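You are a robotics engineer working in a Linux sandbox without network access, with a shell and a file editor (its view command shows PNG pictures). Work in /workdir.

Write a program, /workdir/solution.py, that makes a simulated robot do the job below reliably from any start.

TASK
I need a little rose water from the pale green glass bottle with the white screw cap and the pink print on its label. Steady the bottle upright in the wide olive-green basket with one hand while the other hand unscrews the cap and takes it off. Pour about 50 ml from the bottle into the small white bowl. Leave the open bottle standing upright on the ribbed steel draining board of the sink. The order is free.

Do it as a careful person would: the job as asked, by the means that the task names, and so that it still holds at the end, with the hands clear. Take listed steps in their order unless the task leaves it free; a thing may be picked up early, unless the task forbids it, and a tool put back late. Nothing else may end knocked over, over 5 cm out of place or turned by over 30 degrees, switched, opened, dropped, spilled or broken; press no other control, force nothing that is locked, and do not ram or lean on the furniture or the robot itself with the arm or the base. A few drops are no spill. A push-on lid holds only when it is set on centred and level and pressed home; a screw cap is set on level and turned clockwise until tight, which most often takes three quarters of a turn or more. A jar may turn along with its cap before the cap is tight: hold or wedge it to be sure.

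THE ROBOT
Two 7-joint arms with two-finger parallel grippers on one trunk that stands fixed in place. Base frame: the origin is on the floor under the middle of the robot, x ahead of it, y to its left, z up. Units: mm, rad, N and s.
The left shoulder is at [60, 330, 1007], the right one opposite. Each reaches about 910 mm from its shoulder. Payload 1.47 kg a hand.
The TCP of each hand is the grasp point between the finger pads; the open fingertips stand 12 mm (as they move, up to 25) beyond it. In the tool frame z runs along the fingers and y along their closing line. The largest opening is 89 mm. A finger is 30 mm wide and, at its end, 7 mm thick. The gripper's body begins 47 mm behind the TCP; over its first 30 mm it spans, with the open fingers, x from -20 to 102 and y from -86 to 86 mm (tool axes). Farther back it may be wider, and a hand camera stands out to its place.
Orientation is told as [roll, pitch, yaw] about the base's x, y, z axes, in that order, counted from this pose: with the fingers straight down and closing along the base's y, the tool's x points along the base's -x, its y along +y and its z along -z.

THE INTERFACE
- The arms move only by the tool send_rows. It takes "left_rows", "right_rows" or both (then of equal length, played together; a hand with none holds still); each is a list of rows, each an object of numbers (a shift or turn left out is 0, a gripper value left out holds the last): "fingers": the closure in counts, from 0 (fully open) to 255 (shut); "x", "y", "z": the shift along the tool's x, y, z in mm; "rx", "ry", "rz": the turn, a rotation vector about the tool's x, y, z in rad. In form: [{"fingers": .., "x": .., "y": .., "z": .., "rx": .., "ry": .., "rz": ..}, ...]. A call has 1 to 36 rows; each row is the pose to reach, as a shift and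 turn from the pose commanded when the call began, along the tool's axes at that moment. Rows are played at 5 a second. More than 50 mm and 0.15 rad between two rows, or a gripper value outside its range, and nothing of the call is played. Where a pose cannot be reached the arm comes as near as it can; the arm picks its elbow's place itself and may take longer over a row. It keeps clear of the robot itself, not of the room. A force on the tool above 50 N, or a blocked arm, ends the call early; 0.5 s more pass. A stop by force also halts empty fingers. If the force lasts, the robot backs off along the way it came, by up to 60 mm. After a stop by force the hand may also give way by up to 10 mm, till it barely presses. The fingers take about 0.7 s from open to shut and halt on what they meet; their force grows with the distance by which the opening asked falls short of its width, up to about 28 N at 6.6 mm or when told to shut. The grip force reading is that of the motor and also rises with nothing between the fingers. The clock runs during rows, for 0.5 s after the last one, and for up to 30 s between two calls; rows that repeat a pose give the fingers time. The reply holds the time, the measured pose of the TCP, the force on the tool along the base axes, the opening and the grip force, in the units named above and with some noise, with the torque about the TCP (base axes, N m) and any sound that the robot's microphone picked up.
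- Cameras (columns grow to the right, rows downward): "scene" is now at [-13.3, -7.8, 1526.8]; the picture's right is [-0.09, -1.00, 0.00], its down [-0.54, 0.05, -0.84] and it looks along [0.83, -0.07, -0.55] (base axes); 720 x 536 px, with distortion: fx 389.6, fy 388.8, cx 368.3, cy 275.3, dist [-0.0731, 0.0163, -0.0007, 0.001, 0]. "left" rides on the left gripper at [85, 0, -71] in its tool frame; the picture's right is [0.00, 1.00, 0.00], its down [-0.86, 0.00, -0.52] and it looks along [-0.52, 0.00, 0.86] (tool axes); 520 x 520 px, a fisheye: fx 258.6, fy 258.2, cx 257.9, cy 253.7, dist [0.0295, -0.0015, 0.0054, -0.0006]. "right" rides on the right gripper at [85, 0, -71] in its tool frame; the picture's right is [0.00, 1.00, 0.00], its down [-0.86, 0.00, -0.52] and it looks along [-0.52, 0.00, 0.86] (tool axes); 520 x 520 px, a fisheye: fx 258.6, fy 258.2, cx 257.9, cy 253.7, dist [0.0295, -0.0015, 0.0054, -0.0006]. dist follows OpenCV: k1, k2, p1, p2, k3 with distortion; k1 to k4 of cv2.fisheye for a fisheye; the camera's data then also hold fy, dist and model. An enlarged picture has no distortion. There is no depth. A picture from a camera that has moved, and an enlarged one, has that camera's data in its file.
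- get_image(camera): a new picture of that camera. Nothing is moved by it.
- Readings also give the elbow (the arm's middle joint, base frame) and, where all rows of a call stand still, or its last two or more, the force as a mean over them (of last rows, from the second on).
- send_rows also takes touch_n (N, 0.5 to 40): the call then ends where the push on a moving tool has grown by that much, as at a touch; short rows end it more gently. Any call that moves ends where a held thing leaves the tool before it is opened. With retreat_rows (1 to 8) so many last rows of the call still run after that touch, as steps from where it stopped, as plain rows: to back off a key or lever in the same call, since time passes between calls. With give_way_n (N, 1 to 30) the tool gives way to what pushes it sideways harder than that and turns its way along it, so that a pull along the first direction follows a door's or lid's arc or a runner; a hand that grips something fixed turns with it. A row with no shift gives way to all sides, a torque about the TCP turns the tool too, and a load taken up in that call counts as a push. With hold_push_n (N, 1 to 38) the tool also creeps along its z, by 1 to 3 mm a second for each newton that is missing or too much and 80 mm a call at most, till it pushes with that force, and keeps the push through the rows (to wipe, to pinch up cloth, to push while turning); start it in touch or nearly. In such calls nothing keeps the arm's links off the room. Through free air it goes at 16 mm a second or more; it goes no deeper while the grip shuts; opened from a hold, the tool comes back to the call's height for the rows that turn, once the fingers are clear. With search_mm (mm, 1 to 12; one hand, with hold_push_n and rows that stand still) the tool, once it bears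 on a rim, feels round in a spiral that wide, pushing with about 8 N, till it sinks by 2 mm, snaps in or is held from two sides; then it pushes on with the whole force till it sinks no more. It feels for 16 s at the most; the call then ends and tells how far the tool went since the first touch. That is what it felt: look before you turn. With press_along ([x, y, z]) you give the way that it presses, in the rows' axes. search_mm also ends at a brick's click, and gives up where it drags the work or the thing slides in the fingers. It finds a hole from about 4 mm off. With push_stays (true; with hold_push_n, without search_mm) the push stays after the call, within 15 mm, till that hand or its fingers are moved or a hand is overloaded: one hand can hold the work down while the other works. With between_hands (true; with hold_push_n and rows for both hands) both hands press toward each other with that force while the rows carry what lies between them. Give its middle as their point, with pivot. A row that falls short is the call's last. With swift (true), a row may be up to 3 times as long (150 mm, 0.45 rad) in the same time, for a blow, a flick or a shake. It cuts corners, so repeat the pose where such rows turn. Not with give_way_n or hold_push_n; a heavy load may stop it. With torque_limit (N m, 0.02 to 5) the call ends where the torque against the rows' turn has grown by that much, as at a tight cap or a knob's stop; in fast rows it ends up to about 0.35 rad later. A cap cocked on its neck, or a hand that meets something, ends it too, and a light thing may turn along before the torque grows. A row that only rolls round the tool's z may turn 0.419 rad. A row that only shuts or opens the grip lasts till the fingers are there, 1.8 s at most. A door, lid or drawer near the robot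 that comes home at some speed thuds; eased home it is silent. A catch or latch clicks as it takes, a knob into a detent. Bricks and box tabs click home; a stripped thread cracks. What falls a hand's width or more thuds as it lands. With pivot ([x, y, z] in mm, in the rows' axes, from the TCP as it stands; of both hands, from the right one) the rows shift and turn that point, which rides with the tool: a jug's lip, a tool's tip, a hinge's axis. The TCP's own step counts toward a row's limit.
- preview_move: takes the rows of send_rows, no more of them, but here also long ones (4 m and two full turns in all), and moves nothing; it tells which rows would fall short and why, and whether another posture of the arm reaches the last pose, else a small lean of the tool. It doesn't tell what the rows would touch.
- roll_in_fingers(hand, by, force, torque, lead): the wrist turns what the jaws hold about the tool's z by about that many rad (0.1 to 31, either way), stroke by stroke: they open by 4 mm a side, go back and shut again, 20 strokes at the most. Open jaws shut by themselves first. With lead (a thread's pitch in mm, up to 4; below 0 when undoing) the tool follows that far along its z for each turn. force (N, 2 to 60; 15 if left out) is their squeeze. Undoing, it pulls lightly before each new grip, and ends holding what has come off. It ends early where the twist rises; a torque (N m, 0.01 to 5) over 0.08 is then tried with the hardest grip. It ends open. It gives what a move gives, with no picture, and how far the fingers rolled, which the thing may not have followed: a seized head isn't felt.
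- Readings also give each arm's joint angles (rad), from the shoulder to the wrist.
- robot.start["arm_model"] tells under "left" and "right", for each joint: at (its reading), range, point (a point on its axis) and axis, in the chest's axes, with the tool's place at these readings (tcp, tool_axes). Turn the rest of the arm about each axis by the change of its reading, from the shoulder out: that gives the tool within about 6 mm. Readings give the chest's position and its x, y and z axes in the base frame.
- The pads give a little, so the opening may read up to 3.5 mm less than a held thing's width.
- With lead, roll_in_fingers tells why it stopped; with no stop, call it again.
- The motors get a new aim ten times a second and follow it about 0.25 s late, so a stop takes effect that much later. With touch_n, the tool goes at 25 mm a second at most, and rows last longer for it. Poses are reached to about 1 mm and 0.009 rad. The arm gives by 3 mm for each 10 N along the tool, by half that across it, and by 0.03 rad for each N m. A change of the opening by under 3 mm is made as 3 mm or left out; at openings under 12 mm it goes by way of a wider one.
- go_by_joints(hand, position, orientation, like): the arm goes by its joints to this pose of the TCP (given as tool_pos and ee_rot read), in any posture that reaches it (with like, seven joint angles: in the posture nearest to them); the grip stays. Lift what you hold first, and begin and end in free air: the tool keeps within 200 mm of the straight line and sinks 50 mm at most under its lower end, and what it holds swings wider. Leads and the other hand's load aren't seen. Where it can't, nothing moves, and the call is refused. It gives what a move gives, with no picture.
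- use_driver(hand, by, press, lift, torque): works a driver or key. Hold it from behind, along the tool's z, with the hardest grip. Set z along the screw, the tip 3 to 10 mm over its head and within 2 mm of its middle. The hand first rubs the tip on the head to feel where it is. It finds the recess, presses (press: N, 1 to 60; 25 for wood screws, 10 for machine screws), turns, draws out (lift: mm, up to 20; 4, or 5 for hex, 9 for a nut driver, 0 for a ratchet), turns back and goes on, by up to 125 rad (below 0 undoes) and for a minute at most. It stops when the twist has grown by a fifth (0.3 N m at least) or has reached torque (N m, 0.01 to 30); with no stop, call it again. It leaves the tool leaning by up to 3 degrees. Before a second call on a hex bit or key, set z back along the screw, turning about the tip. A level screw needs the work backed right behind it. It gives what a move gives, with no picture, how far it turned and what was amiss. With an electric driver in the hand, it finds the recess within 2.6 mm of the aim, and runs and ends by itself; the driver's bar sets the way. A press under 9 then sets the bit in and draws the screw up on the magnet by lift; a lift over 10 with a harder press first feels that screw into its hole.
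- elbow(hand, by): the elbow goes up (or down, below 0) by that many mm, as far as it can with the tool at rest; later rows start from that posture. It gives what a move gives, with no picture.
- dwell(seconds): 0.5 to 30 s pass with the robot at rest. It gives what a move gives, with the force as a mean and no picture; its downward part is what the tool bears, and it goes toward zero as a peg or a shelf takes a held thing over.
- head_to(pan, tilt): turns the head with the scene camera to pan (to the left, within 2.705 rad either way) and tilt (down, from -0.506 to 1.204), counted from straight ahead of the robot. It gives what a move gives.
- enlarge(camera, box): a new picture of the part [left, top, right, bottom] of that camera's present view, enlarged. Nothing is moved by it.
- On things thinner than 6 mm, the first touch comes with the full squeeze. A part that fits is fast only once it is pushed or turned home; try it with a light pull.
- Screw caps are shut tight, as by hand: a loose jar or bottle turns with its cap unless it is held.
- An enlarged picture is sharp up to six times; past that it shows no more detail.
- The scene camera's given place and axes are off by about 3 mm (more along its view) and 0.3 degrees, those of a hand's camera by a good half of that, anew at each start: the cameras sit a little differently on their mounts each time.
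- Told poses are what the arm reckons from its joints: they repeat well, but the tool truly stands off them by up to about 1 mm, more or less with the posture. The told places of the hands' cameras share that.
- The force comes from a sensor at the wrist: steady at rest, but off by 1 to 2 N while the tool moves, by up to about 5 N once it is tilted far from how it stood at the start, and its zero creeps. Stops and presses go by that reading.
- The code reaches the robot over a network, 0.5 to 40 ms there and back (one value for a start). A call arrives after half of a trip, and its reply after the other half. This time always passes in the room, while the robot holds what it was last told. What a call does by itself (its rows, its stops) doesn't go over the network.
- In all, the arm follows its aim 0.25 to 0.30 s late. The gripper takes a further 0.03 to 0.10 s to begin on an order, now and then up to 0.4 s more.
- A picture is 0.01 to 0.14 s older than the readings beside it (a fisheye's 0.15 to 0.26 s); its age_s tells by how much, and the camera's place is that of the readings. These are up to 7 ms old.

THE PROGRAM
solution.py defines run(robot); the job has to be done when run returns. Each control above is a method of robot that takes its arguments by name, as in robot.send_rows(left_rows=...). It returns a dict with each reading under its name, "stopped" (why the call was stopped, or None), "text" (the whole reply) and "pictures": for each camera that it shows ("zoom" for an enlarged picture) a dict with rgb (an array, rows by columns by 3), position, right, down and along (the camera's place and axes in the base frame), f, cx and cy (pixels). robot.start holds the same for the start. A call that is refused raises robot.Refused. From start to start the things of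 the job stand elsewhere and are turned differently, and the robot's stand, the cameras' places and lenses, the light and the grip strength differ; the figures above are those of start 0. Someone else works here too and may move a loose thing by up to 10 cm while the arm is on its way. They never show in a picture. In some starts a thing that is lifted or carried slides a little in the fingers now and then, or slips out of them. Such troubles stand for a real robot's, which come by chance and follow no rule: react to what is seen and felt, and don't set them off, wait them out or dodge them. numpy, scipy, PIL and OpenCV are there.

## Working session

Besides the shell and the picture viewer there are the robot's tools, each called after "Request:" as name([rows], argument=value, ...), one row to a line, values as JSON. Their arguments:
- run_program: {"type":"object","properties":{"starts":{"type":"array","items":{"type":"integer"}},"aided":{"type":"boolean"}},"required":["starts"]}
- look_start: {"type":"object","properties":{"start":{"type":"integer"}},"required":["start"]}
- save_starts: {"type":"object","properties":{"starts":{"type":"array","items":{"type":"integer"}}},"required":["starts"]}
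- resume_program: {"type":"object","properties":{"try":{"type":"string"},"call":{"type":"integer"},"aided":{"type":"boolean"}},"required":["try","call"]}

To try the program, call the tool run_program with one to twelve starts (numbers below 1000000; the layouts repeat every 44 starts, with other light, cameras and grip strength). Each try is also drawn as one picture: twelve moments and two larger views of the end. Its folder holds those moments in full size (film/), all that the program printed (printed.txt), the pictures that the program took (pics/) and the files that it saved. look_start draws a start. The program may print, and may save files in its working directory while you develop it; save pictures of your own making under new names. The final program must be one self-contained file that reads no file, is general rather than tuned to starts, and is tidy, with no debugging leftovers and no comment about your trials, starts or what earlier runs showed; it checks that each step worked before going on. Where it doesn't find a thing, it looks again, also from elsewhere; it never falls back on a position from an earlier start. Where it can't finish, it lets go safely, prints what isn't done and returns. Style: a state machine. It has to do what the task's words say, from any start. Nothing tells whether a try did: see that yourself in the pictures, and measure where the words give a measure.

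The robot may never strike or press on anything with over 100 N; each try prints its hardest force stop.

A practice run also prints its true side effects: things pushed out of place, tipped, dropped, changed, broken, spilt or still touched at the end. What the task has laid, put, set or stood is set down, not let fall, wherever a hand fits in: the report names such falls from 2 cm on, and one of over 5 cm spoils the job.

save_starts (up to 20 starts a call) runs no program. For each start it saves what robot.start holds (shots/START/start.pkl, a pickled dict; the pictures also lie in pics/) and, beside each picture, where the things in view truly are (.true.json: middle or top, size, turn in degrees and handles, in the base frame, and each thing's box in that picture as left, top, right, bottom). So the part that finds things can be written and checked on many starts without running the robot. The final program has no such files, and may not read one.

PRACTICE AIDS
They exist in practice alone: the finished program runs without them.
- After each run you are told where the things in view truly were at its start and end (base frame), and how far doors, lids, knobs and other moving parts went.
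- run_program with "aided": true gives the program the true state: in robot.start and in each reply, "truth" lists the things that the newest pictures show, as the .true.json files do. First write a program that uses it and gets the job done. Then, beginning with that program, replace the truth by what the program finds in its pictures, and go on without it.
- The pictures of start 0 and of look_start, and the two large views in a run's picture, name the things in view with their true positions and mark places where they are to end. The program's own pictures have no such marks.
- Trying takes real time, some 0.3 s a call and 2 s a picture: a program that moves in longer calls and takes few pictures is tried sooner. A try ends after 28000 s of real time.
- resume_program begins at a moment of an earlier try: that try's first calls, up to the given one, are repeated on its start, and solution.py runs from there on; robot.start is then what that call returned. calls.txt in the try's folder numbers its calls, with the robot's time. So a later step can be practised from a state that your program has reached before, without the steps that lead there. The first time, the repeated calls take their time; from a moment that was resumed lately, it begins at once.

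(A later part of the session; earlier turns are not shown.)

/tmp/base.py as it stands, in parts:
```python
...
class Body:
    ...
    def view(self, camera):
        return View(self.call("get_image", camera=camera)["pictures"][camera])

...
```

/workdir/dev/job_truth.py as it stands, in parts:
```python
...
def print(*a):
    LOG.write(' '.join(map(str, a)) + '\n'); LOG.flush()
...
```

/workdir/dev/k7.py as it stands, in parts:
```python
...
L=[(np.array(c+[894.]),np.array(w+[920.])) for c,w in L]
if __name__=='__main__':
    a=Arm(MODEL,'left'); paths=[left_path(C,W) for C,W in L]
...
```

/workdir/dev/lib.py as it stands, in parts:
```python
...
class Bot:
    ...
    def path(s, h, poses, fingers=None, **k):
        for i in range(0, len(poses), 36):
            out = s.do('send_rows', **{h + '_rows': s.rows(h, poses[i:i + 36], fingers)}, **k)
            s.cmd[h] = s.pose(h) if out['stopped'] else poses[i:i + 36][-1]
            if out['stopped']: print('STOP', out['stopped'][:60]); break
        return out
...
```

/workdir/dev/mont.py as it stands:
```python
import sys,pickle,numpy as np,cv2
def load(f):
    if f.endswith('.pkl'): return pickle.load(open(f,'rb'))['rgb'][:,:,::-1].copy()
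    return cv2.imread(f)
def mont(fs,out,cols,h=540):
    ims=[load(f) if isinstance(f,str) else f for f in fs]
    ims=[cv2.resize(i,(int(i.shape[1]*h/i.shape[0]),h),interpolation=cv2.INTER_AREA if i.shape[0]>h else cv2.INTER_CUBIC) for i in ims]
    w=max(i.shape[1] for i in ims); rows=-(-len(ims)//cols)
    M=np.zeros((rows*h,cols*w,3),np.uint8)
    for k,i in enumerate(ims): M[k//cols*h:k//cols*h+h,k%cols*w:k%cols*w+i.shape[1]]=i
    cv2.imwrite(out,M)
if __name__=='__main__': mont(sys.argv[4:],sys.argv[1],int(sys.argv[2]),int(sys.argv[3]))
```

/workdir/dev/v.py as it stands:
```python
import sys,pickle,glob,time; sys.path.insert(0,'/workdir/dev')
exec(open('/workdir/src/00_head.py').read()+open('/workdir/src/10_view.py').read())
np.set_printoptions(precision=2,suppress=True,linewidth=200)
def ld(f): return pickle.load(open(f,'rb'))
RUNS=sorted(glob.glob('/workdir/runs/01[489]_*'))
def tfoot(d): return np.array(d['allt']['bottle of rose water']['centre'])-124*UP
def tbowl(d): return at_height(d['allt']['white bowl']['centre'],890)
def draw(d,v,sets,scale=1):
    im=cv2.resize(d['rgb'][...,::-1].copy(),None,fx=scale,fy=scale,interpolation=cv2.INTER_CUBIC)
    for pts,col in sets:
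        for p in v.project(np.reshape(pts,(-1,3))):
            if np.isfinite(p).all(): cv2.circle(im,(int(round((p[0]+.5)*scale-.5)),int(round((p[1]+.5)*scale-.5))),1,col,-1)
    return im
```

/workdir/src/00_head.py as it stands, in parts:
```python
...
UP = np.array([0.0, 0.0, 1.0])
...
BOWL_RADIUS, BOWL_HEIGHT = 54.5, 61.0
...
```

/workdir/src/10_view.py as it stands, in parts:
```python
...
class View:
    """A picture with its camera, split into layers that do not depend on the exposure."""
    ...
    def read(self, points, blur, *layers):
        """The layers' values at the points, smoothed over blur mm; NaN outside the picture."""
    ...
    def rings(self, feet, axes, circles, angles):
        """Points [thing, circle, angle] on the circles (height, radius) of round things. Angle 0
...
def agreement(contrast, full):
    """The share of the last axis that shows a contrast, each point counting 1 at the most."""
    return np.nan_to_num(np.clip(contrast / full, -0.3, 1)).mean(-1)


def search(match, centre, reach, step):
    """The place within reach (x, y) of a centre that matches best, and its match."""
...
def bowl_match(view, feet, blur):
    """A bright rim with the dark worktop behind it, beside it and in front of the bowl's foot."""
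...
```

View /tmp/m1.png

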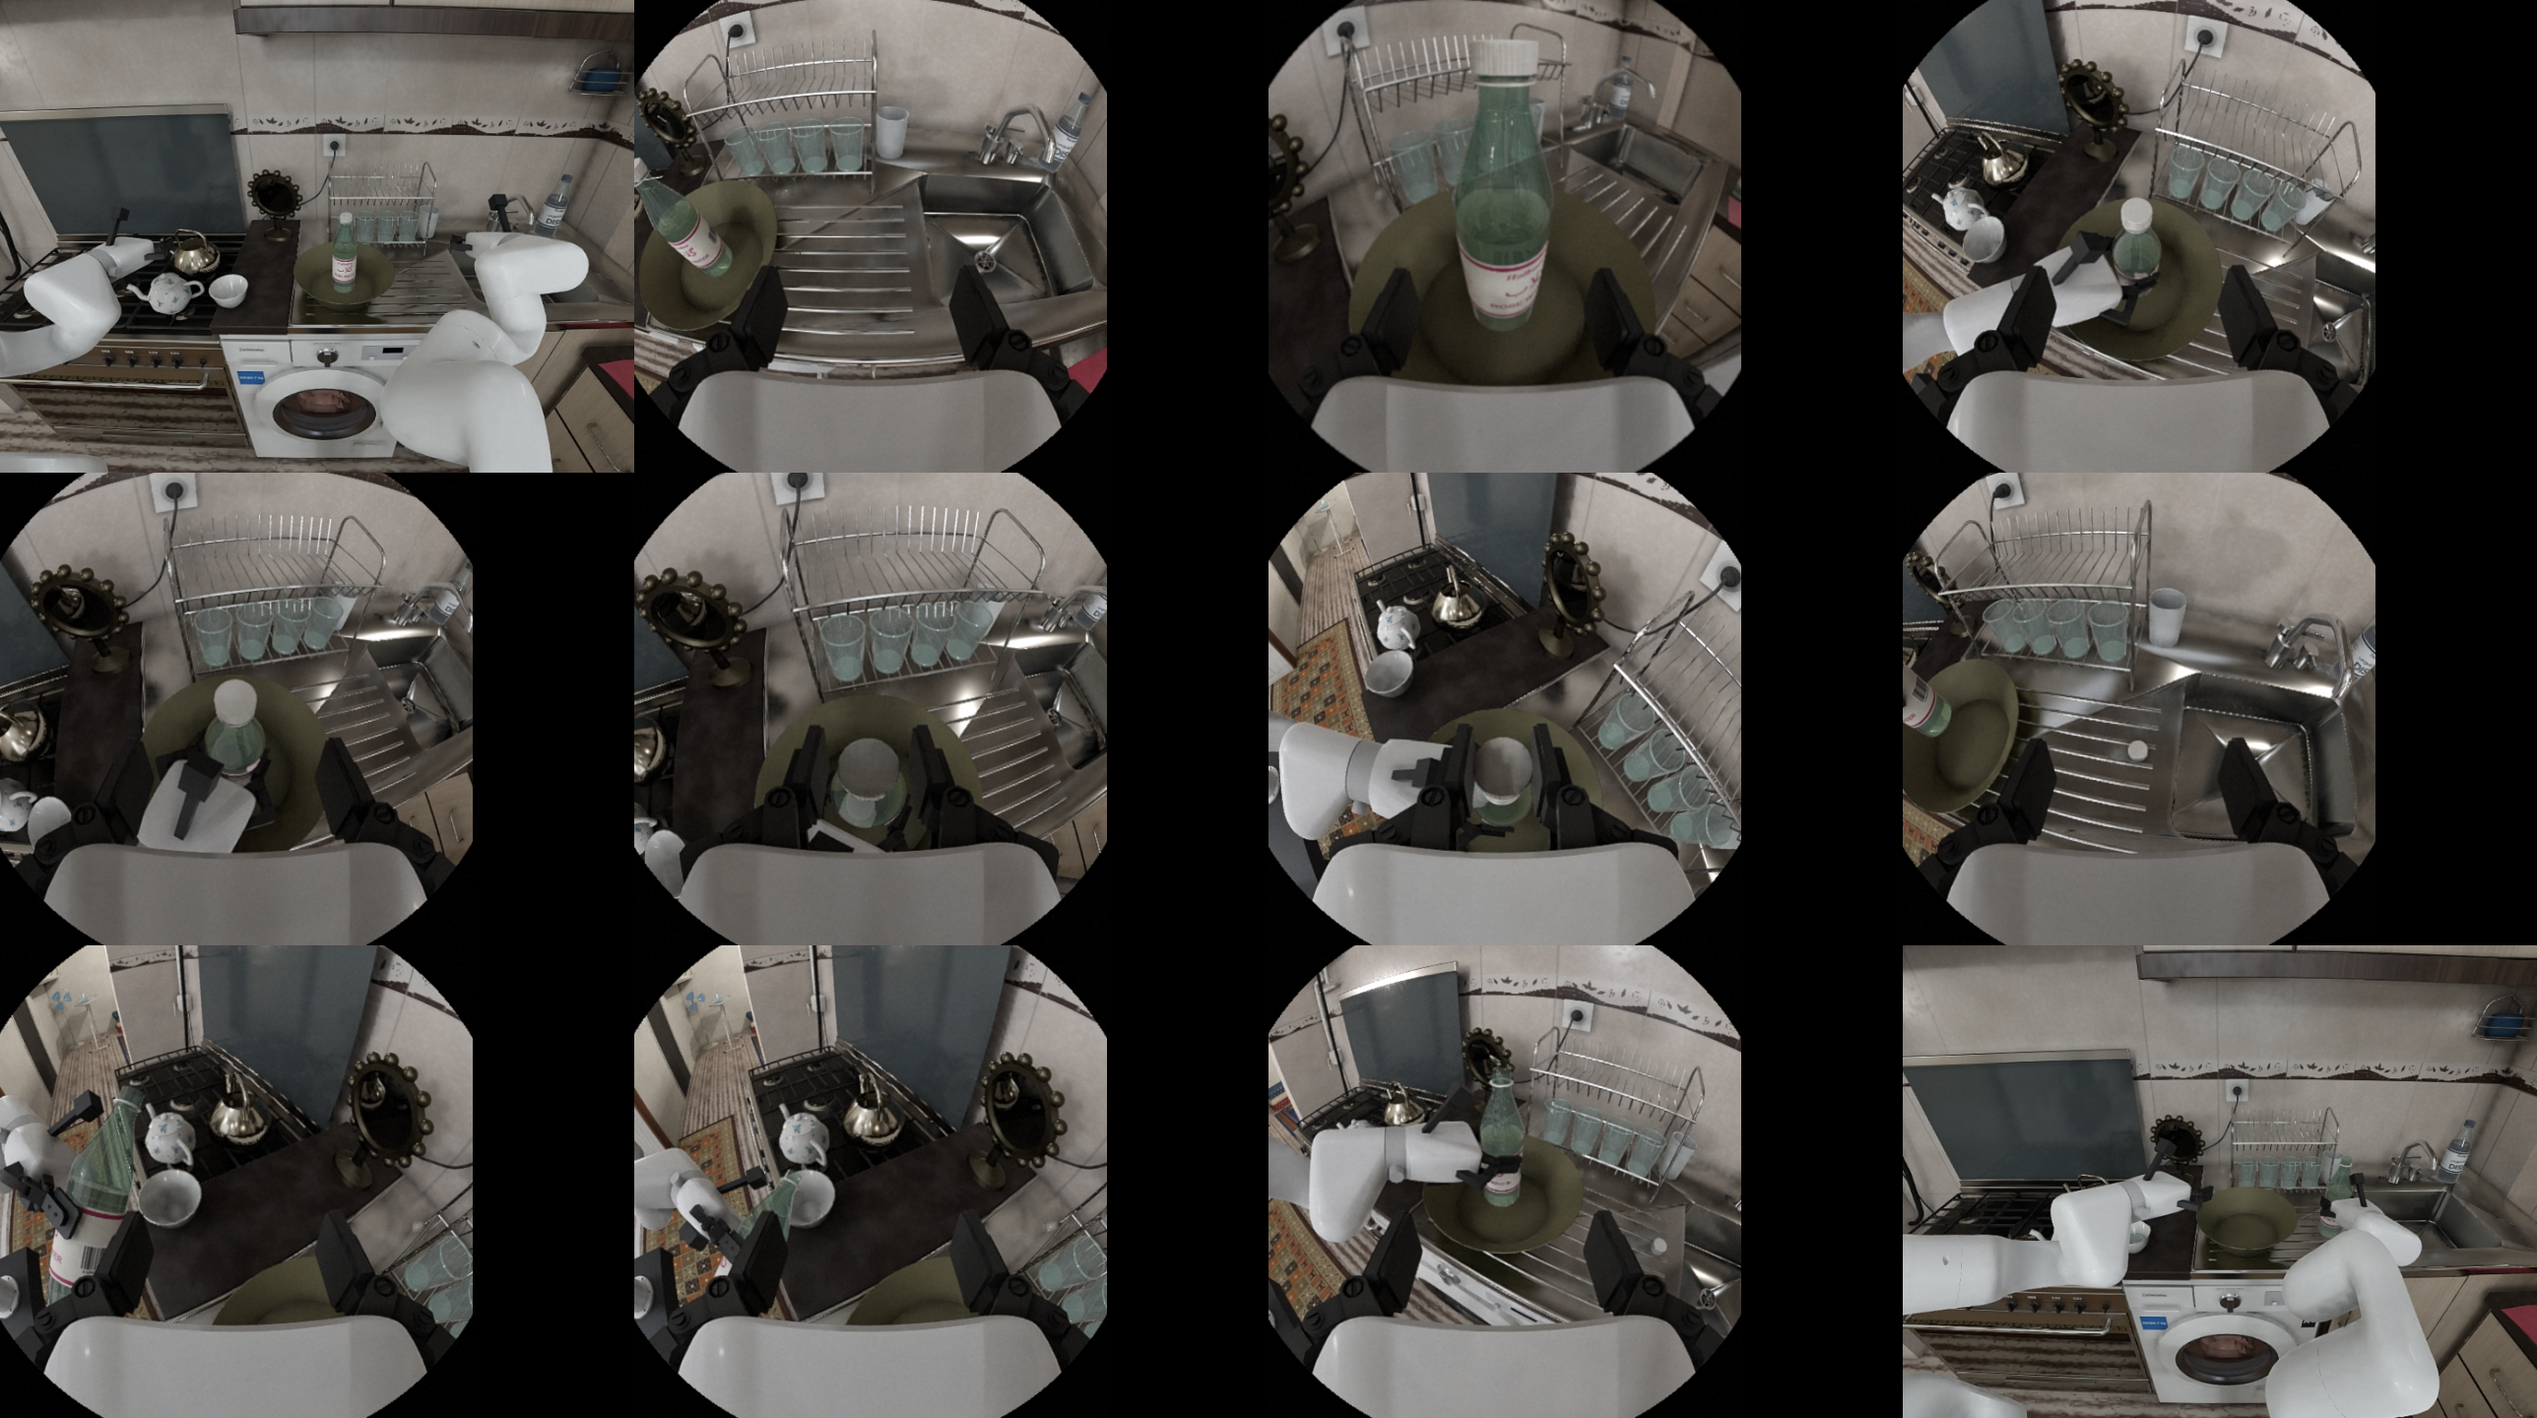

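```bash
cd /workdir; python3 dev/mont.py /tmp/m1.png 6 330 $(for r in runs/01[489]_*; do ls $r/q1_right_z*.pkl; done); for r in runs/01[489]_*; do echo $r; grep -E "^before|tilt [0-9.]+ \[|^after|^weight" $r/log.txt | sed 's/np.float64//g' | tr '\n' ' ' | cut -c1-700; echo; done
```

```text
runs/014_start4

runs/018_start1
weight [ 0.24 -0.04 -9.33]   tilt 62 [(-9.39), (-9.36), (-9.34), (-9.35)] 7   tilt 63 [(-9.3), (-9.34), (-9.34), (-9.35)] -2   tilt 65 [(-9.32), (-9.33)] -2   tilt 67 [(-9.44), (-9.49)] -2   tilt 69 [(-9.34), (-9.37)] -2   tilt 71 [(-9.33), (-9.35)] -2   tilt 73 [(-9.3), (-9.29)] -2   tilt 75 [(-9.48), (-9.48)] -2   tilt 77 [(-9.51), (-9.43), (-9.43), (-9.39), (-9.38)] 19   tilt 78 [(-9.23), (-9.24), (-9.25), (-9.25)] 16   tilt 79 [(-9.19), (-9.17), (-9.15), (-9.16)] 21   tilt 80 [(-9.32), (-9.35), (-9.34), (-9.33)] 17   tilt 81 [(-9.32), (-9.33), (-9.35), (-9.35)] 13   tilt 82 [(-9.31), (-9.31), (-9.3), (-9.3)] 14   tilt 83 [(-9.29), (-9.31), (-9.32), (-9.29), (-9.27), (-9.25), (-9.27)] 14 

runs/018_start19
weight [ 0.15 -0.14 -9.49]   tilt 80 [(-9.14), (-9.14)] 0   tilt 81 [(-8.85), (-8.84)] 0   tilt 82 [(-9.01), (-9.02)] 0   tilt 83 [(-9.01), (-9.03)] 0   tilt 84 [(-8.82), (-8.81)] 0   tilt 85 [(-8.94), (-8.93)] 0   tilt 86 [(-8.86), (-8.86)] 0   tilt 87 [(-8.77), (-8.74), (-8.74), (-8.75)] 5   tilt 88 [(-8.92), (-8.91), (-8.88), (-8.89)] 9   tilt 89 [(-8.76), (-8.75), (-8.77), (-8.78)] 8   tilt 90 [(-8.92), (-8.89), (-8.87), (-8.87)] 16   tilt 91 [(-8.7), (-8.64), (-8.6), (-8.56), (-8.52), (-8.5), (-8.49)] 44   tilt 92 [(-8.49), (-8.45)] 52 after [(-8.09), (-8.09)] weight [-0.06  0.04 -8.81] weight [-0.13 -0.37 -9.35] 

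runs/018_start25
weight [-0.25 -0.42 -9.22]   tilt 66 [(-9.4), (-9.37), (-9.38), (-9.42)] 1   tilt 68 [(-9.47), (-9.46)] 1   tilt 70 [(-9.57), (-9.56)] 1   tilt 72 [(-9.53), (-9.56)] 1   tilt 74 [(-9.69), (-9.72)] 1   tilt 76 [(-9.72), (-9.7)] 1   tilt 78 [(-9.49), (-9.51)] 1   tilt 80 [(-9.7), (-9.7)] 1   tilt 81 [(-9.69), (-9.72)] 1   tilt 82 [(-9.53), (-9.53)] 1   tilt 83 [(-9.75), (-9.74)] 1   tilt 84 [(-9.7), (-9.67), (-9.69), (-9.66), (-9.66)] 8   tilt 85 [(-9.56), (-9.53), (-9.53), (-9.51), (-9.52)] 15   tilt 86 [(-9.46), (-9.45), (-9.46), (-9.46)] 16   tilt 87 [(-9.25), (-9.26), (-9.29), (-9.24), (-9.26)] 14   tilt 88 [(-9.47), (-9.46), (-9.45), (-9.45)] 17   tilt 89 [(-9.42), (-9.44), (-9.43), (-9.4

runs/019_start10
weight [ 0.25  0.05 -9.34] before [(-8.98), (-9.03)]   tilt 92.0 [-8.82, -8.77, -8.72, -8.63, -8.62, -8.59, -8.55, -8.53, -8.5, -8.48, -8.49] 39   tilt 93.5 [-8.6, -8.56] 43 after [(-8.28), (-8.3)] weight [-0.19 -0.14 -8.72] weight [ 0.02  0.06 -8.6 ] 

runs/019_start11
weight [-0.01 -0.03 -9.78] before [(-11.48), (-11.48)]   tilt 92.0 [-11.39, -11.19, -10.99] 61 after [(-10.59), (-10.65)] weight [ 0.13 -0.12 -8.43] weight [-0.04  0.25 -9.13] 

runs/019_start12
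weight [-0.02 -0.02 -9.6 ] before [(-9.91), (-9.91)]   tilt 92.0 [-9.56, -9.44, -9.37, -9.31, -9.26, -9.23, -9.2, -9.18, -9.17, -9.14] 52 after [(-9.17), (-9.06)] weight [-0.26 -0.21 -9.21] weight [ 0.18  0.   -8.75] 

runs/019_start13
weight [ 0.35 -0.11 -9.64] before [(-12.39), (-12.38)]   tilt 92.0 [-12.35, -12.16, -12.01, -11.91] 62 after [(-11.63), (-11.61)] weight [ 0.22  0.05 -8.83] weight [-0.11  0.11 -1.01] 

runs/019_start2
weight [-0.33 -0.05 -9.22] before [(-8.8), (-8.79)]   tilt 92.0 [-8.69, -8.6, -8.54, -8.47, -8.43, -8.43, -8.41, -8.38, -8.36, -8.35, -8.36] 41 after [(-8.46), (-8.47)] weight [-0.07  0.04 -8.65] weight [ 0.28 -0.22 -9.17] 

runs/019_start28
weight [ 0.11 -0.05 -9.93] before [(-9.12), (-9.12)]   tilt 92.0 [-8.97, -8.85, -8.74, -8.7, -8.66, -8.61, -8.59, -8.6, -8.57] 52 after [(-8.27), (-8.27)] weight [ 0.17  0.08 -9.06] weight [ 0.41 -0.21 -8.75] 

runs/019_start3
weight [-0.09  0.06 -9.69] before [(-8.88), (-8.87)]   tilt 92.0 [-8.55, -8.4, -8.29, -8.21, -8.14] 55 after [(-7.93), (-7.93)] weight [-0.19  0.21 -8.64] weight [-0.02  0.08 -9.18] 

runs/019_start5
weight [-0.11  0.04 -9.77] before [(-9.57), (-9.59)]   tilt 92.0 [-9.39, -9.24, -9.14, -9.04, -8.99] 54 after [(-8.97), (-8.98)] weight [-0.14 -0.08 -9.18] weight [-0.04  0.13 -8.95] 

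runs/019_start6
weight [ 0.16 -0.09 -9.23] before [(-9.42), (-9.46)]   tilt 92.0 [-9.2, -9.09, -9.02, -8.99, -8.93, -8.9, -8.84, -8.85, -8.83, -8.8] 50 after [(-9.08), (-9.07)] weight [ 0.31  0.03 -8.62] weight [ 0.28 -0.19 -8.9 ] 

runs/019_start7
weight [ 0.12  0.24 -9.5 ] before [(-8.19), (-8.2)]   tilt 92.0 [-8.18, -8.05, -7.94, -7.85, -7.79, -7.75] 56 after [(-7.69), (-7.67)] weight [ 0.1   0.28 -8.53] weight [ 0.47  0.3  -8.6 ] 

runs/019_start8
weight [ 0.08  0.29 -9.23] before [(-9.15), (-9.15)]   tilt 92.0 [-9.31, -9.18, -9.1, -9.03, -9.0, -8.95, -8.91] 51 after [(-9.26), (-9.32)] weight [ 0.49  0.49 -8.27] weight [ 0.01 -0.02 -8.73] 

runs/019_start9
weight [-0.13 -0.08 -9.46] before [(-10.7), (-10.72)]   tilt 92.0 [-10.64, -10.57, -10.53, -10.53, -10.48, -10.46, -10.43, -10.41, -10.4, -10.44] 26   tilt 93.5 [-10.15, -10.08, -10.0] 49 after [(-9.85), (-9.83)] weight [-0.13 -0.15 -8.74] weight [ 0.11  0.11 -8.69] 
grep: runs/014_start4/log.txt: No such file or directory
```

View /tmp/m1.png

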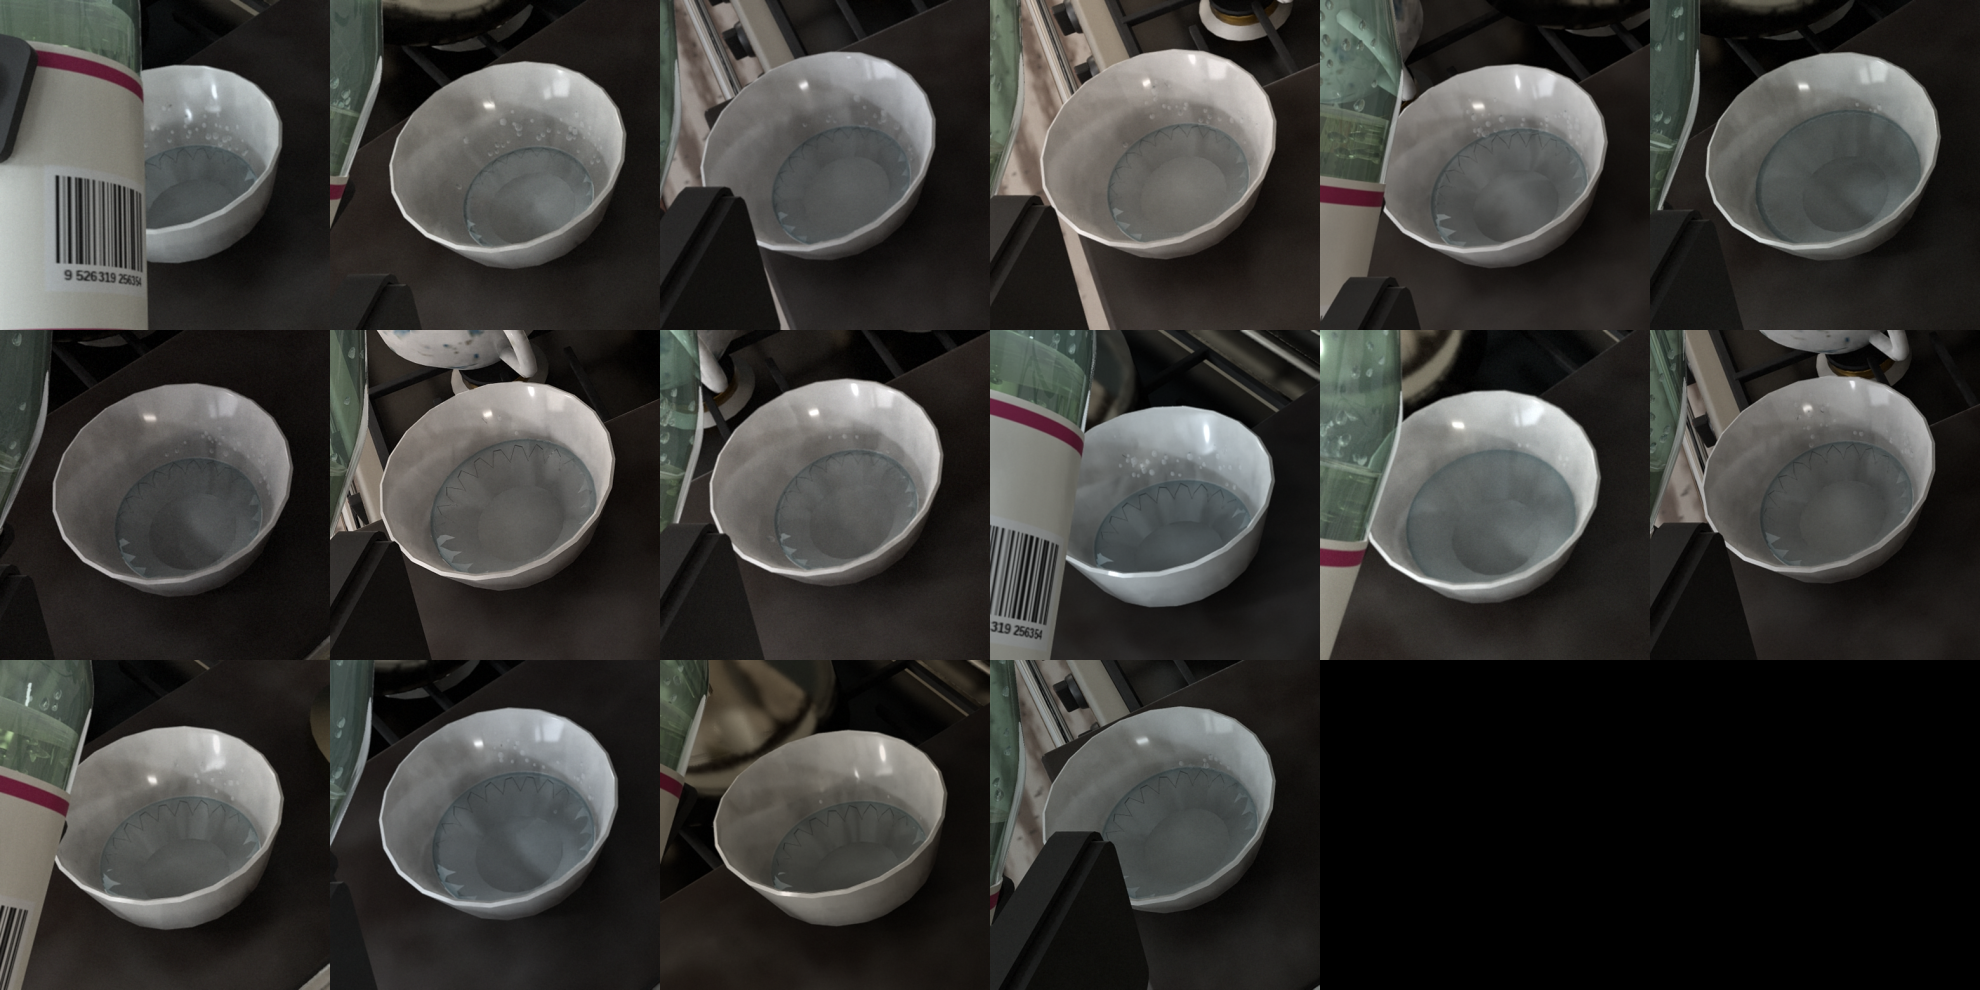

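```bash
cd /workdir/dev; cat > t2.py <<'EOF'
from v import *
import re,os
def edge_fit(v,foot):
    hs=np.arange(2,36,0.25); rs=np.arange(18,48,0.25)
    H,R=np.meshgrid(hs,rs,indexing='ij'); ang=np.linspace(80,280,61)
    out=np.zeros(H.shape)
    for i,h in enumerate(hs):
        P=v.rings(foot[None],UP,[(h,r) for r in np.arange(16,50,0.25)],ang)[0]
        br,bl,gr=v.read(P,0.2,'bright','blue','green')
        k=4
        c=(br[8+k:-8+k]-br[8:-8])+ (bl[8:-8]-bl[8+k:-8+k])*2
        out[i]=agreement(c,0.25)
    i,j=np.unravel_index(out.argmax(),out.shape); return hs[i],rs[j],out.max()
res=[]
for r in RUNS:
    fs=sorted(glob.glob(r+'/p*_right_z*.pkl')+glob.glob(r+'/q*_right_z*.pkl'),key=lambda f:int(re.search(r'_z(\d+)',f).group(1)))
    fs=[f for f in fs if not re.match(r'p[678]',os.path.basename(f))]
    if not fs: continue
    d=ld(fs[-1]); v=View(d); foot,m=search(lambda P,b:bowl_match(v,P,b),tbowl(d),15,3)
    print(r[-12:],(foot-tbowl(d)).round(1),round(m,2),d['rgb'].shape,v.position-foot)
    row=[]
    for f in fs:
        d=ld(f); v=View(d); h,rr,s=edge_fit(v,foot); res.append((r,os.path.basename(f),d['t'],h,rr,s)); row.append('%s:%.1f/%.1f/%.2f'%(os.path.basename(f).split('_right')[0],h,rr,s))
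    print('   ',' '.join(row))
pickle.dump(res,open('/tmp/edge.pkl','wb'))
EOF
time python3 t2.py
```

```text
s/014_start4 [2.7 4.3 0. ] 0.45 (520, 520, 3) [-143.87 -311.43  383.4 ]
    p91:11.0/21.8/0.16 p92:17.8/30.2/0.38 p93:21.8/36.2/0.47 q0:20.8/35.2/0.49 q1:22.0/34.5/0.69
s/018_start1 [ 1. -6.  0.] 0.8 (520, 520, 3) [ -87.  -237.1  383.6]
    p90:17.8/30.5/0.23 p91:16.5/30.2/0.36 q0:15.5/32.8/0.72 q1:16.5/32.2/0.86
/018_start19 [-5.3  1.3  0. ] 0.52 (520, 520, 3) [   7.73 -230.83  385.4 ]
    p90:34.5/25.2/0.23 p91:14.8/28.5/0.30 p92:13.8/34.0/0.37 q0:19.2/34.5/0.79 q1:19.2/34.5/0.98
/018_start25 [-1.   1.3  0. ] 0.59 (520, 520, 3) [   1.9  -232.53  386.  ]
    p90:29.0/22.2/0.17 p91:8.0/23.0/0.26 p92:16.0/27.5/0.41 p93:26.8/24.0/0.33 q0:18.0/36.5/0.65 q1:17.8/36.5/0.67
/019_start10 [-0.3 -7.   0. ] 0.58 (520, 520, 3) [ -42.87 -250.5   385.1 ]
    p920_0:7.2/21.2/0.40 p920_1:34.5/18.0/0.27 p920_2:27.8/19.8/0.28 p920_3:34.8/18.0/0.40 p920_4:18.0/31.2/0.34 p920_5:19.5/32.2/0.43 p920_6:16.5/34.8/0.40 p920_7:21.0/33.2/0.46 p920_8:23.2/32.5/0.51 p920_9:23.0/32.8/0.58 p920_10:23.5/33.0/0.50 p935_0:25.0/38.2/0.46 p935_1:27.5/39.0/0.53 p999_0:28.0/39.5/0.52 q0:28.5/38.0/0.76 q1:27.8/38.2/0.99
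/019_start11 [ 0.7 -1.   0. ] 0.83 (520, 520, 3) [ -60.37 -220.4   385.1 ]
    p920_0:5.8/19.8/0.32 p920_1:21.0/29.2/0.35 p920_2:20.2/37.2/0.40 p999_0:21.8/40.2/0.31 q0:26.0/41.2/0.63 q1:26.5/41.0/0.89
/019_start12 [ 0. -1.  0.] 0.8 (520, 520, 3) [ -78.6 -213.9  383. ]
    p920_0:2.0/21.2/0.35 p920_1:7.2/26.2/0.24 p920_2:17.5/29.0/0.38 p920_3:17.8/26.0/0.30 p920_4:28.0/25.0/0.38 p920_5:23.5/28.8/0.35 p920_6:29.2/24.5/0.31 p920_7:29.0/24.5/0.35 p920_8:17.0/35.0/0.46 p920_9:20.2/34.2/0.31 p999_0:16.8/35.2/0.42 q0:18.5/36.5/0.66 q1:18.2/36.5/0.88
/019_start13 [-2.   0.3  0. ] 0.66 (520, 520, 3) [   0.8  -228.23  383.9 ]
    p920_0:8.5/18.0/0.23 p920_1:2.2/37.2/0.31 p920_2:17.2/37.5/0.36 p920_3:22.0/39.8/0.38 p999_0:21.8/41.8/0.40 q0:24.2/42.8/0.59 q1:25.2/42.0/0.73
s/019_start2 [-0.7  3.3  0. ] 0.8 (520, 520, 3) [ -18.43 -233.03  385.2 ]
    p920_0:2.0/21.8/0.40 p920_1:4.0/21.8/0.26 p920_2:11.0/30.5/0.45 p920_3:14.2/31.8/0.41 p920_4:26.8/24.5/0.46 p920_5:14.0/33.5/0.31 p920_6:26.0/24.8/0.29 p920_7:17.5/34.5/0.38 p920_8:15.8/35.0/0.39 p920_9:16.5/35.2/0.44 p920_10:16.0/35.5/0.40 p999_0:16.0/35.5/0.39 q0:19.0/36.2/0.76 q1:19.2/36.2/0.91
/019_start28 [-2.3 -4.7  0. ] 0.51 (520, 520, 3) [-139.87 -305.23  386.  ]
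    p920_0:5.2/20.5/0.34 p920_1:9.8/28.5/0.28 p920_2:16.2/29.8/0.36 p920_3:8.5/22.0/0.36 p920_4:22.0/33.8/0.33 p920_5:27.5/31.8/0.25 p920_6:20.8/34.8/0.36 p920_7:24.0/35.8/0.47 p920_8:22.2/36.2/0.46 p999_0:23.5/36.8/0.46 q0:25.8/37.0/0.67 q1:23.5/39.0/0.69
s/019_start3 [-5.3 -3.   0. ] 0.58 (520, 520, 3) [ -92.87 -205.1   384.9 ]
    p920_0:8.5/22.5/0.36 p920_1:20.5/32.2/0.41 p920_2:24.5/34.5/0.33 p920_3:30.0/36.8/0.31 p920_4:25.2/40.2/0.33 p999_0:28.5/40.5/0.44 q0:31.8/39.2/0.51 q1:29.2/41.0/0.83
s/019_start5 [-0.7  2.3  0. ] 0.63 (520, 520, 3) [   0.47 -231.53  384.1 ]
    p920_0:35.8/25.5/0.18 p920_1:22.5/30.2/0.29 p920_2:14.0/34.2/0.43 p920_3:22.5/30.8/0.39 p920_4:28.5/28.8/0.30 p999_0:17.5/38.0/0.36 q0:22.8/39.2/0.64 q1:21.5/39.8/0.67
s/019_start6 [-1. -1.  0.] 0.59 (520, 520, 3) [-125.6 -269.6  384.3]
    p920_0:3.2/22.0/0.30 p920_1:14.0/28.0/0.31 p920_2:21.2/28.5/0.31 p920_3:30.0/26.0/0.35 p920_4:21.0/32.5/0.48 p920_5:19.0/36.0/0.42 p920_6:25.2/33.2/0.34 p920_7:34.8/24.5/0.31 p920_8:23.5/35.8/0.44 p920_9:26.0/35.0/0.34 p999_0:23.5/36.5/0.41 q0:25.0/38.2/0.67 q1:24.5/38.8/0.91
s/019_start7 [0.7 1.  0. ] 0.83 (520, 520, 3) [ -79.47 -216.5   385.6 ]
    p920_0:5.2/20.0/0.25 p920_1:20.0/27.5/0.35 p920_2:17.2/31.8/0.40 p920_3:23.8/34.2/0.31 p920_4:35.8/24.8/0.30 p920_5:24.5/38.5/0.36 p999_0:27.8/37.5/0.25 q0:23.0/40.5/0.68 q1:22.8/40.8/0.70
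s/019_start8 [2.3 0.3 0. ] 0.76 (520, 520, 3) [-119.73 -318.53  384.4 ]
    p920_0:2.2/22.0/0.27 p920_1:28.0/31.8/0.21 p920_2:12.5/31.5/0.37 p920_3:16.5/34.0/0.31 p920_4:20.8/34.2/0.58 p920_5:21.5/34.8/0.53 p920_6:23.8/35.0/0.63 p999_0:21.2/36.8/0.56 q0:23.2/39.0/0.88 q1:23.2/39.0/0.90
s/019_start9 [-1.   1.7  0. ] 0.54 (520, 520, 3) [   0.8  -229.57  383.8 ]
    p920_0:35.8/19.2/0.23 p920_1:18.2/22.5/0.26 p920_2:8.5/29.2/0.36 p920_3:13.2/30.2/0.44 p920_4:35.8/19.0/0.39 p920_5:13.2/33.8/0.29 p920_6:14.2/34.2/0.45 p920_7:14.2/34.5/0.48 p920_8:14.2/34.2/0.47 p920_9:15.5/34.0/0.48 p935_0:18.8/37.2/0.57 p935_1:20.8/39.5/0.50 p935_2:22.2/40.8/0.51 p999_0:24.2/42.0/0.58 q0:23.2/40.5/0.61 q1:22.5/41.0/0.76
real	0m17.277s
user	0m16.723s
sys	0m0.293s
```

```bash
cd /workdir; R=runs/019_start12; python3 dev/mont.py /tmp/m1.png 4 500 $R/e84_right_z*.pkl $R/p920_{0,1,2,3,5,7,9}_*.pkl runs/019_start10/p920_{1,3,9}_*.pkl $R/q0_right_z*.pkl
```

```text
(no output)
```

View /tmp/m1.png

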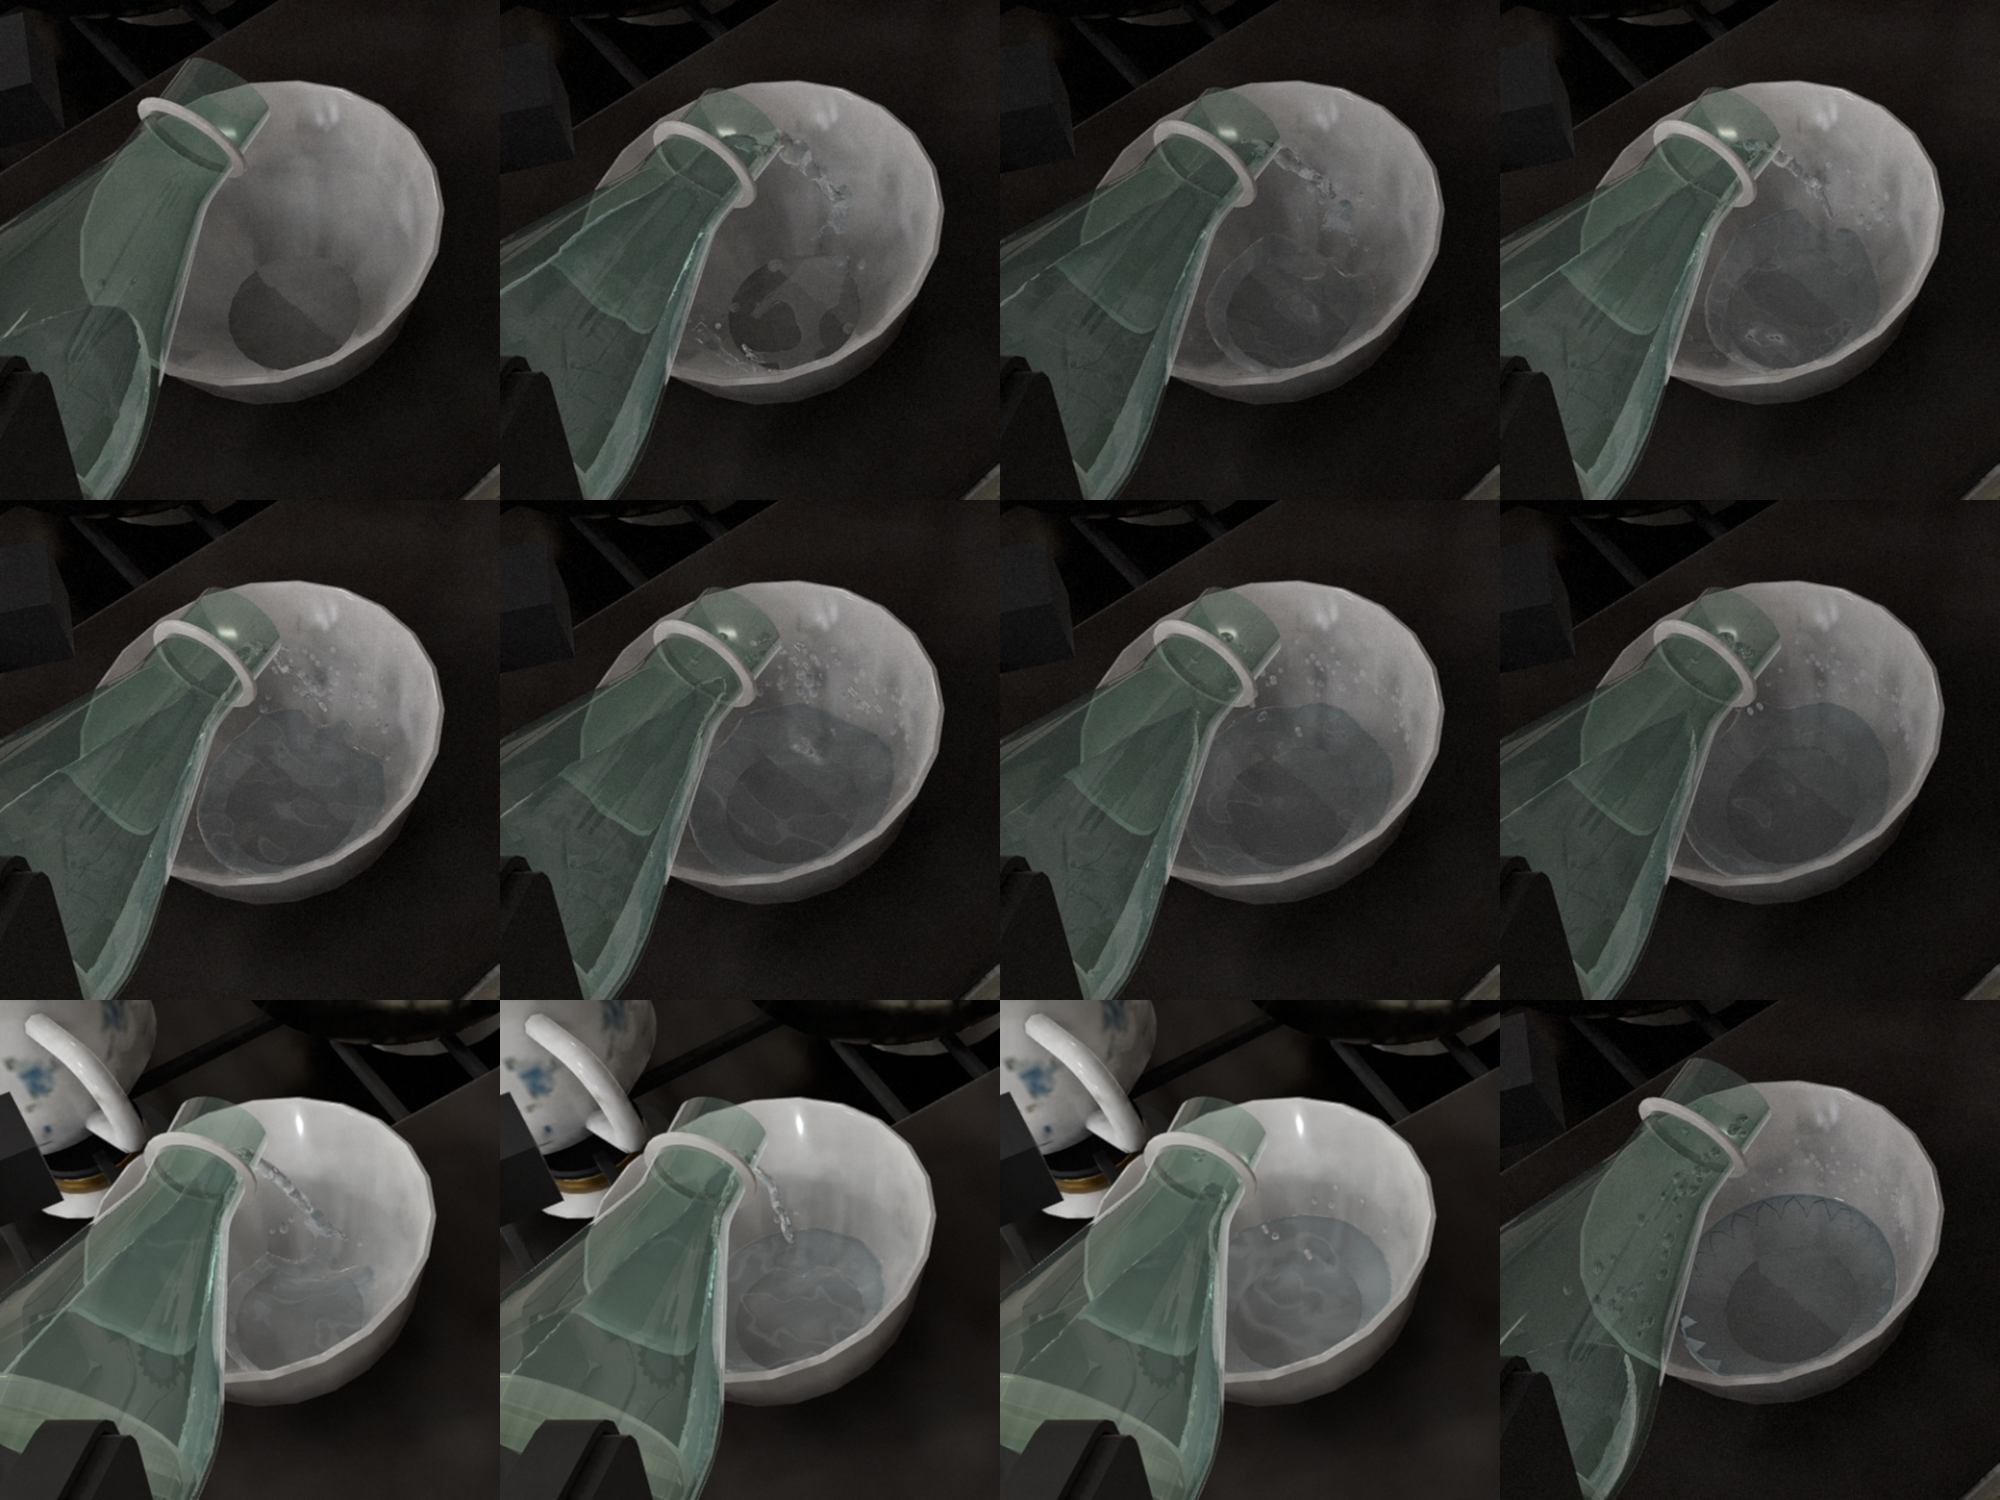

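```bash
cd /workdir/dev; cat > t3.py <<'EOF'
from v import *
import re,os
def rim_match(view,feet,blur,R=54.2):
    gap=0.6+blur
    e=view.read(view.rings(feet,UP,[(BOWL_HEIGHT,R-gap),(BOWL_HEIGHT,R+gap)],np.linspace(85,275,80)),blur*0.6,'bright')
    return np.nan_to_num(np.tanh((e[:,0]-e[:,1])/1.5)).mean(-1)
def edge_fit(v,foot):
    hs=np.arange(8,36,0.2); rs=np.arange(25,48,0.2); ang=np.linspace(70,290,91)
    out=np.zeros((len(hs),len(rs)))
    for i,h in enumerate(hs):
        P=v.rings(foot[None],UP,[(h,r) for r in np.r_[rs,rs[-1]+0.2*np.arange(1,5)]],ang)[0]
        br,bl,gr=v.read(P,0.2,'bright','blue','green')
        c=(br[4:]-br[:-4])+(bl[:-4]-bl[4:])*2
        out[i]=agreement(c,0.45)
    i,j=np.unravel_index(out.argmax(),out.shape); return hs[i],rs[j]+0.4,out.max()
if __name__=='__main__':
  ims=[];res={}
  for r in RUNS:
    line=r[-11:]
    for t in ('e60','e84','q0','q1'):
        f=glob.glob(r+'/%s_right_z*.pkl'%t)
        if not f: continue
        d=ld(f[0]); v=View(d); foot,m=search(lambda P,b:bowl_match(v,P,b),tbowl(d),15,3)
        foot,m=search(lambda P,b:rim_match(v,P,b),foot,4,1.0); foot,m=search(lambda P,b:rim_match(v,P,b),foot,0.5,0.1)
        line+='  %s %s %.2f'%(t,(foot-tbowl(d))[:2].round(1),m)
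    h,rr,s=edge_fit(v,foot); res[r]=foot,h,rr
    print(line,'| h %.1f r %.1f s %.2f'%(h,rr,s))
    ims.append(draw(d,v,[(v.rings(foot[None],UP,[(61,54.2)],np.arange(0,360,6)),(0,0,255)),(v.rings(foot[None],UP,[(h,rr)],np.arange(0,360,6)),(0,255,0))]))
  import mont; mont.mont(ims[:8],'/tmp/m1.png',4,520); pickle.dump(res,open('/tmp/bowl.pkl','wb'))
EOF
time python3 t3.py
```

```text
/014_start4  e60 [2. 3.] 0.40  q0 [1.9 4.6] 0.45  q1 [1.9 4.7] 0.40 | h 20.4 r 36.6 s 0.43
/018_start1  e60 [-0.1 -7.6] 0.79  q0 [ 1.1 -6.5] 0.53  q1 [ 1.  -6.4] 0.79 | h 18.0 r 32.2 s 0.52
018_start19  e60 [-5.   1.1] 0.46  q0 [-5.1  1.2] 0.41  q1 [-5.2  1.1] 0.46 | h 19.6 r 35.0 s 0.58
018_start25  e60 [0.3 2.8] 0.47  q0 [-0.3  1.5] 0.43  q1 [-0.4  1.6] 0.49 | h 19.2 r 35.8 s 0.48
019_start10  e60 [-1.9 -5.7] 0.57  e84 [-0.4 -6.1] 0.56  q0 [-0.4 -6.2] 0.58  q1 [-0.7 -6.2] 0.57 | h 26.8 r 38.8 s 0.52
019_start11  e60 [ 0.5 -1.8] 0.81  e84 [ 0.7 -1.6] 0.65  q0 [ 0.7 -1.6] 0.62  q1 [ 0.8 -1.7] 0.81 | h 27.4 r 41.4 s 0.63
019_start12  e60 [ 1.1 -2.6] 0.73  e84 [ 0.2 -1.4] 0.47  q0 [ 0.2 -1.4] 0.47  q1 [ 0.  -1.3] 0.73 | h 20.0 r 36.4 s 0.56
019_start13  e60 [-1.1  1.6] 0.63  e84 [-1.4  0.3] 0.52  q0 [-1.4  0.4] 0.52  q1 [-1.4  0.2] 0.65 | h 26.6 r 41.6 s 0.62
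/019_start2  e60 [-0.6  2.8] 0.79  e84 [-0.6  2.9] 0.65  q0 [-0.6  2.7] 0.63  q1 [-0.4  2.6] 0.79 | h 20.8 r 36.4 s 0.56
019_start28  e60 [-7.3 -8.2] 0.52  e84 [-3.3 -4.1] 0.51  q0 [-3.3 -4.1] 0.50  q1 [-3.3 -4.2] 0.53 | h 24.6 r 38.6 s 0.53
/019_start3  e60 [-5.9 -1.7] 0.60  e84 [-5.7 -1.4] 0.74  q0 [-5.8 -1.6] 0.74  q1 [-5.8 -1.7] 0.60 | h 28.2 r 41.2 s 0.62
/019_start5  e60 [0.3 3.4] 0.55  e84 [0.  3.2] 0.42  q0 [0.  3.1] 0.41  q1 [0.1 3. ] 0.55 | h 23.4 r 38.4 s 0.53
/019_start6  e60 [-2.2 -0.7] 0.54  e84 [-1.8 -1.4] 0.47  q0 [-1.8 -1.6] 0.49  q1 [-1.8 -1.5] 0.54 | h 25.2 r 39.2 s 0.50
/019_start7  e60 [ 1.2 -0.1] 0.75  e84 [1.2 0.7] 0.46  q0 [1.3 0.6] 0.47  q1 [1.1 0.7] 0.75 | h 24.6 r 40.2 s 0.54
/019_start8  e60 [1.8 0.3] 0.72  e84 [ 1.3 -0.2] 0.48  q0 [ 1.3 -0.1] 0.50  q1 [ 1.3 -0.2] 0.72 | h 24.4 r 39.2 s 0.43
/019_start9  e60 [-0.3  2.2] 0.50  e84 [-0.3  2. ] 0.47  q0 [-0.3  1.9] 0.47  q1 [-0.5  1.9] 0.51 | h 24.0 r 40.4 s 0.46
real	0m3.778s
user	0m3.673s
sys	0m0.189s
```

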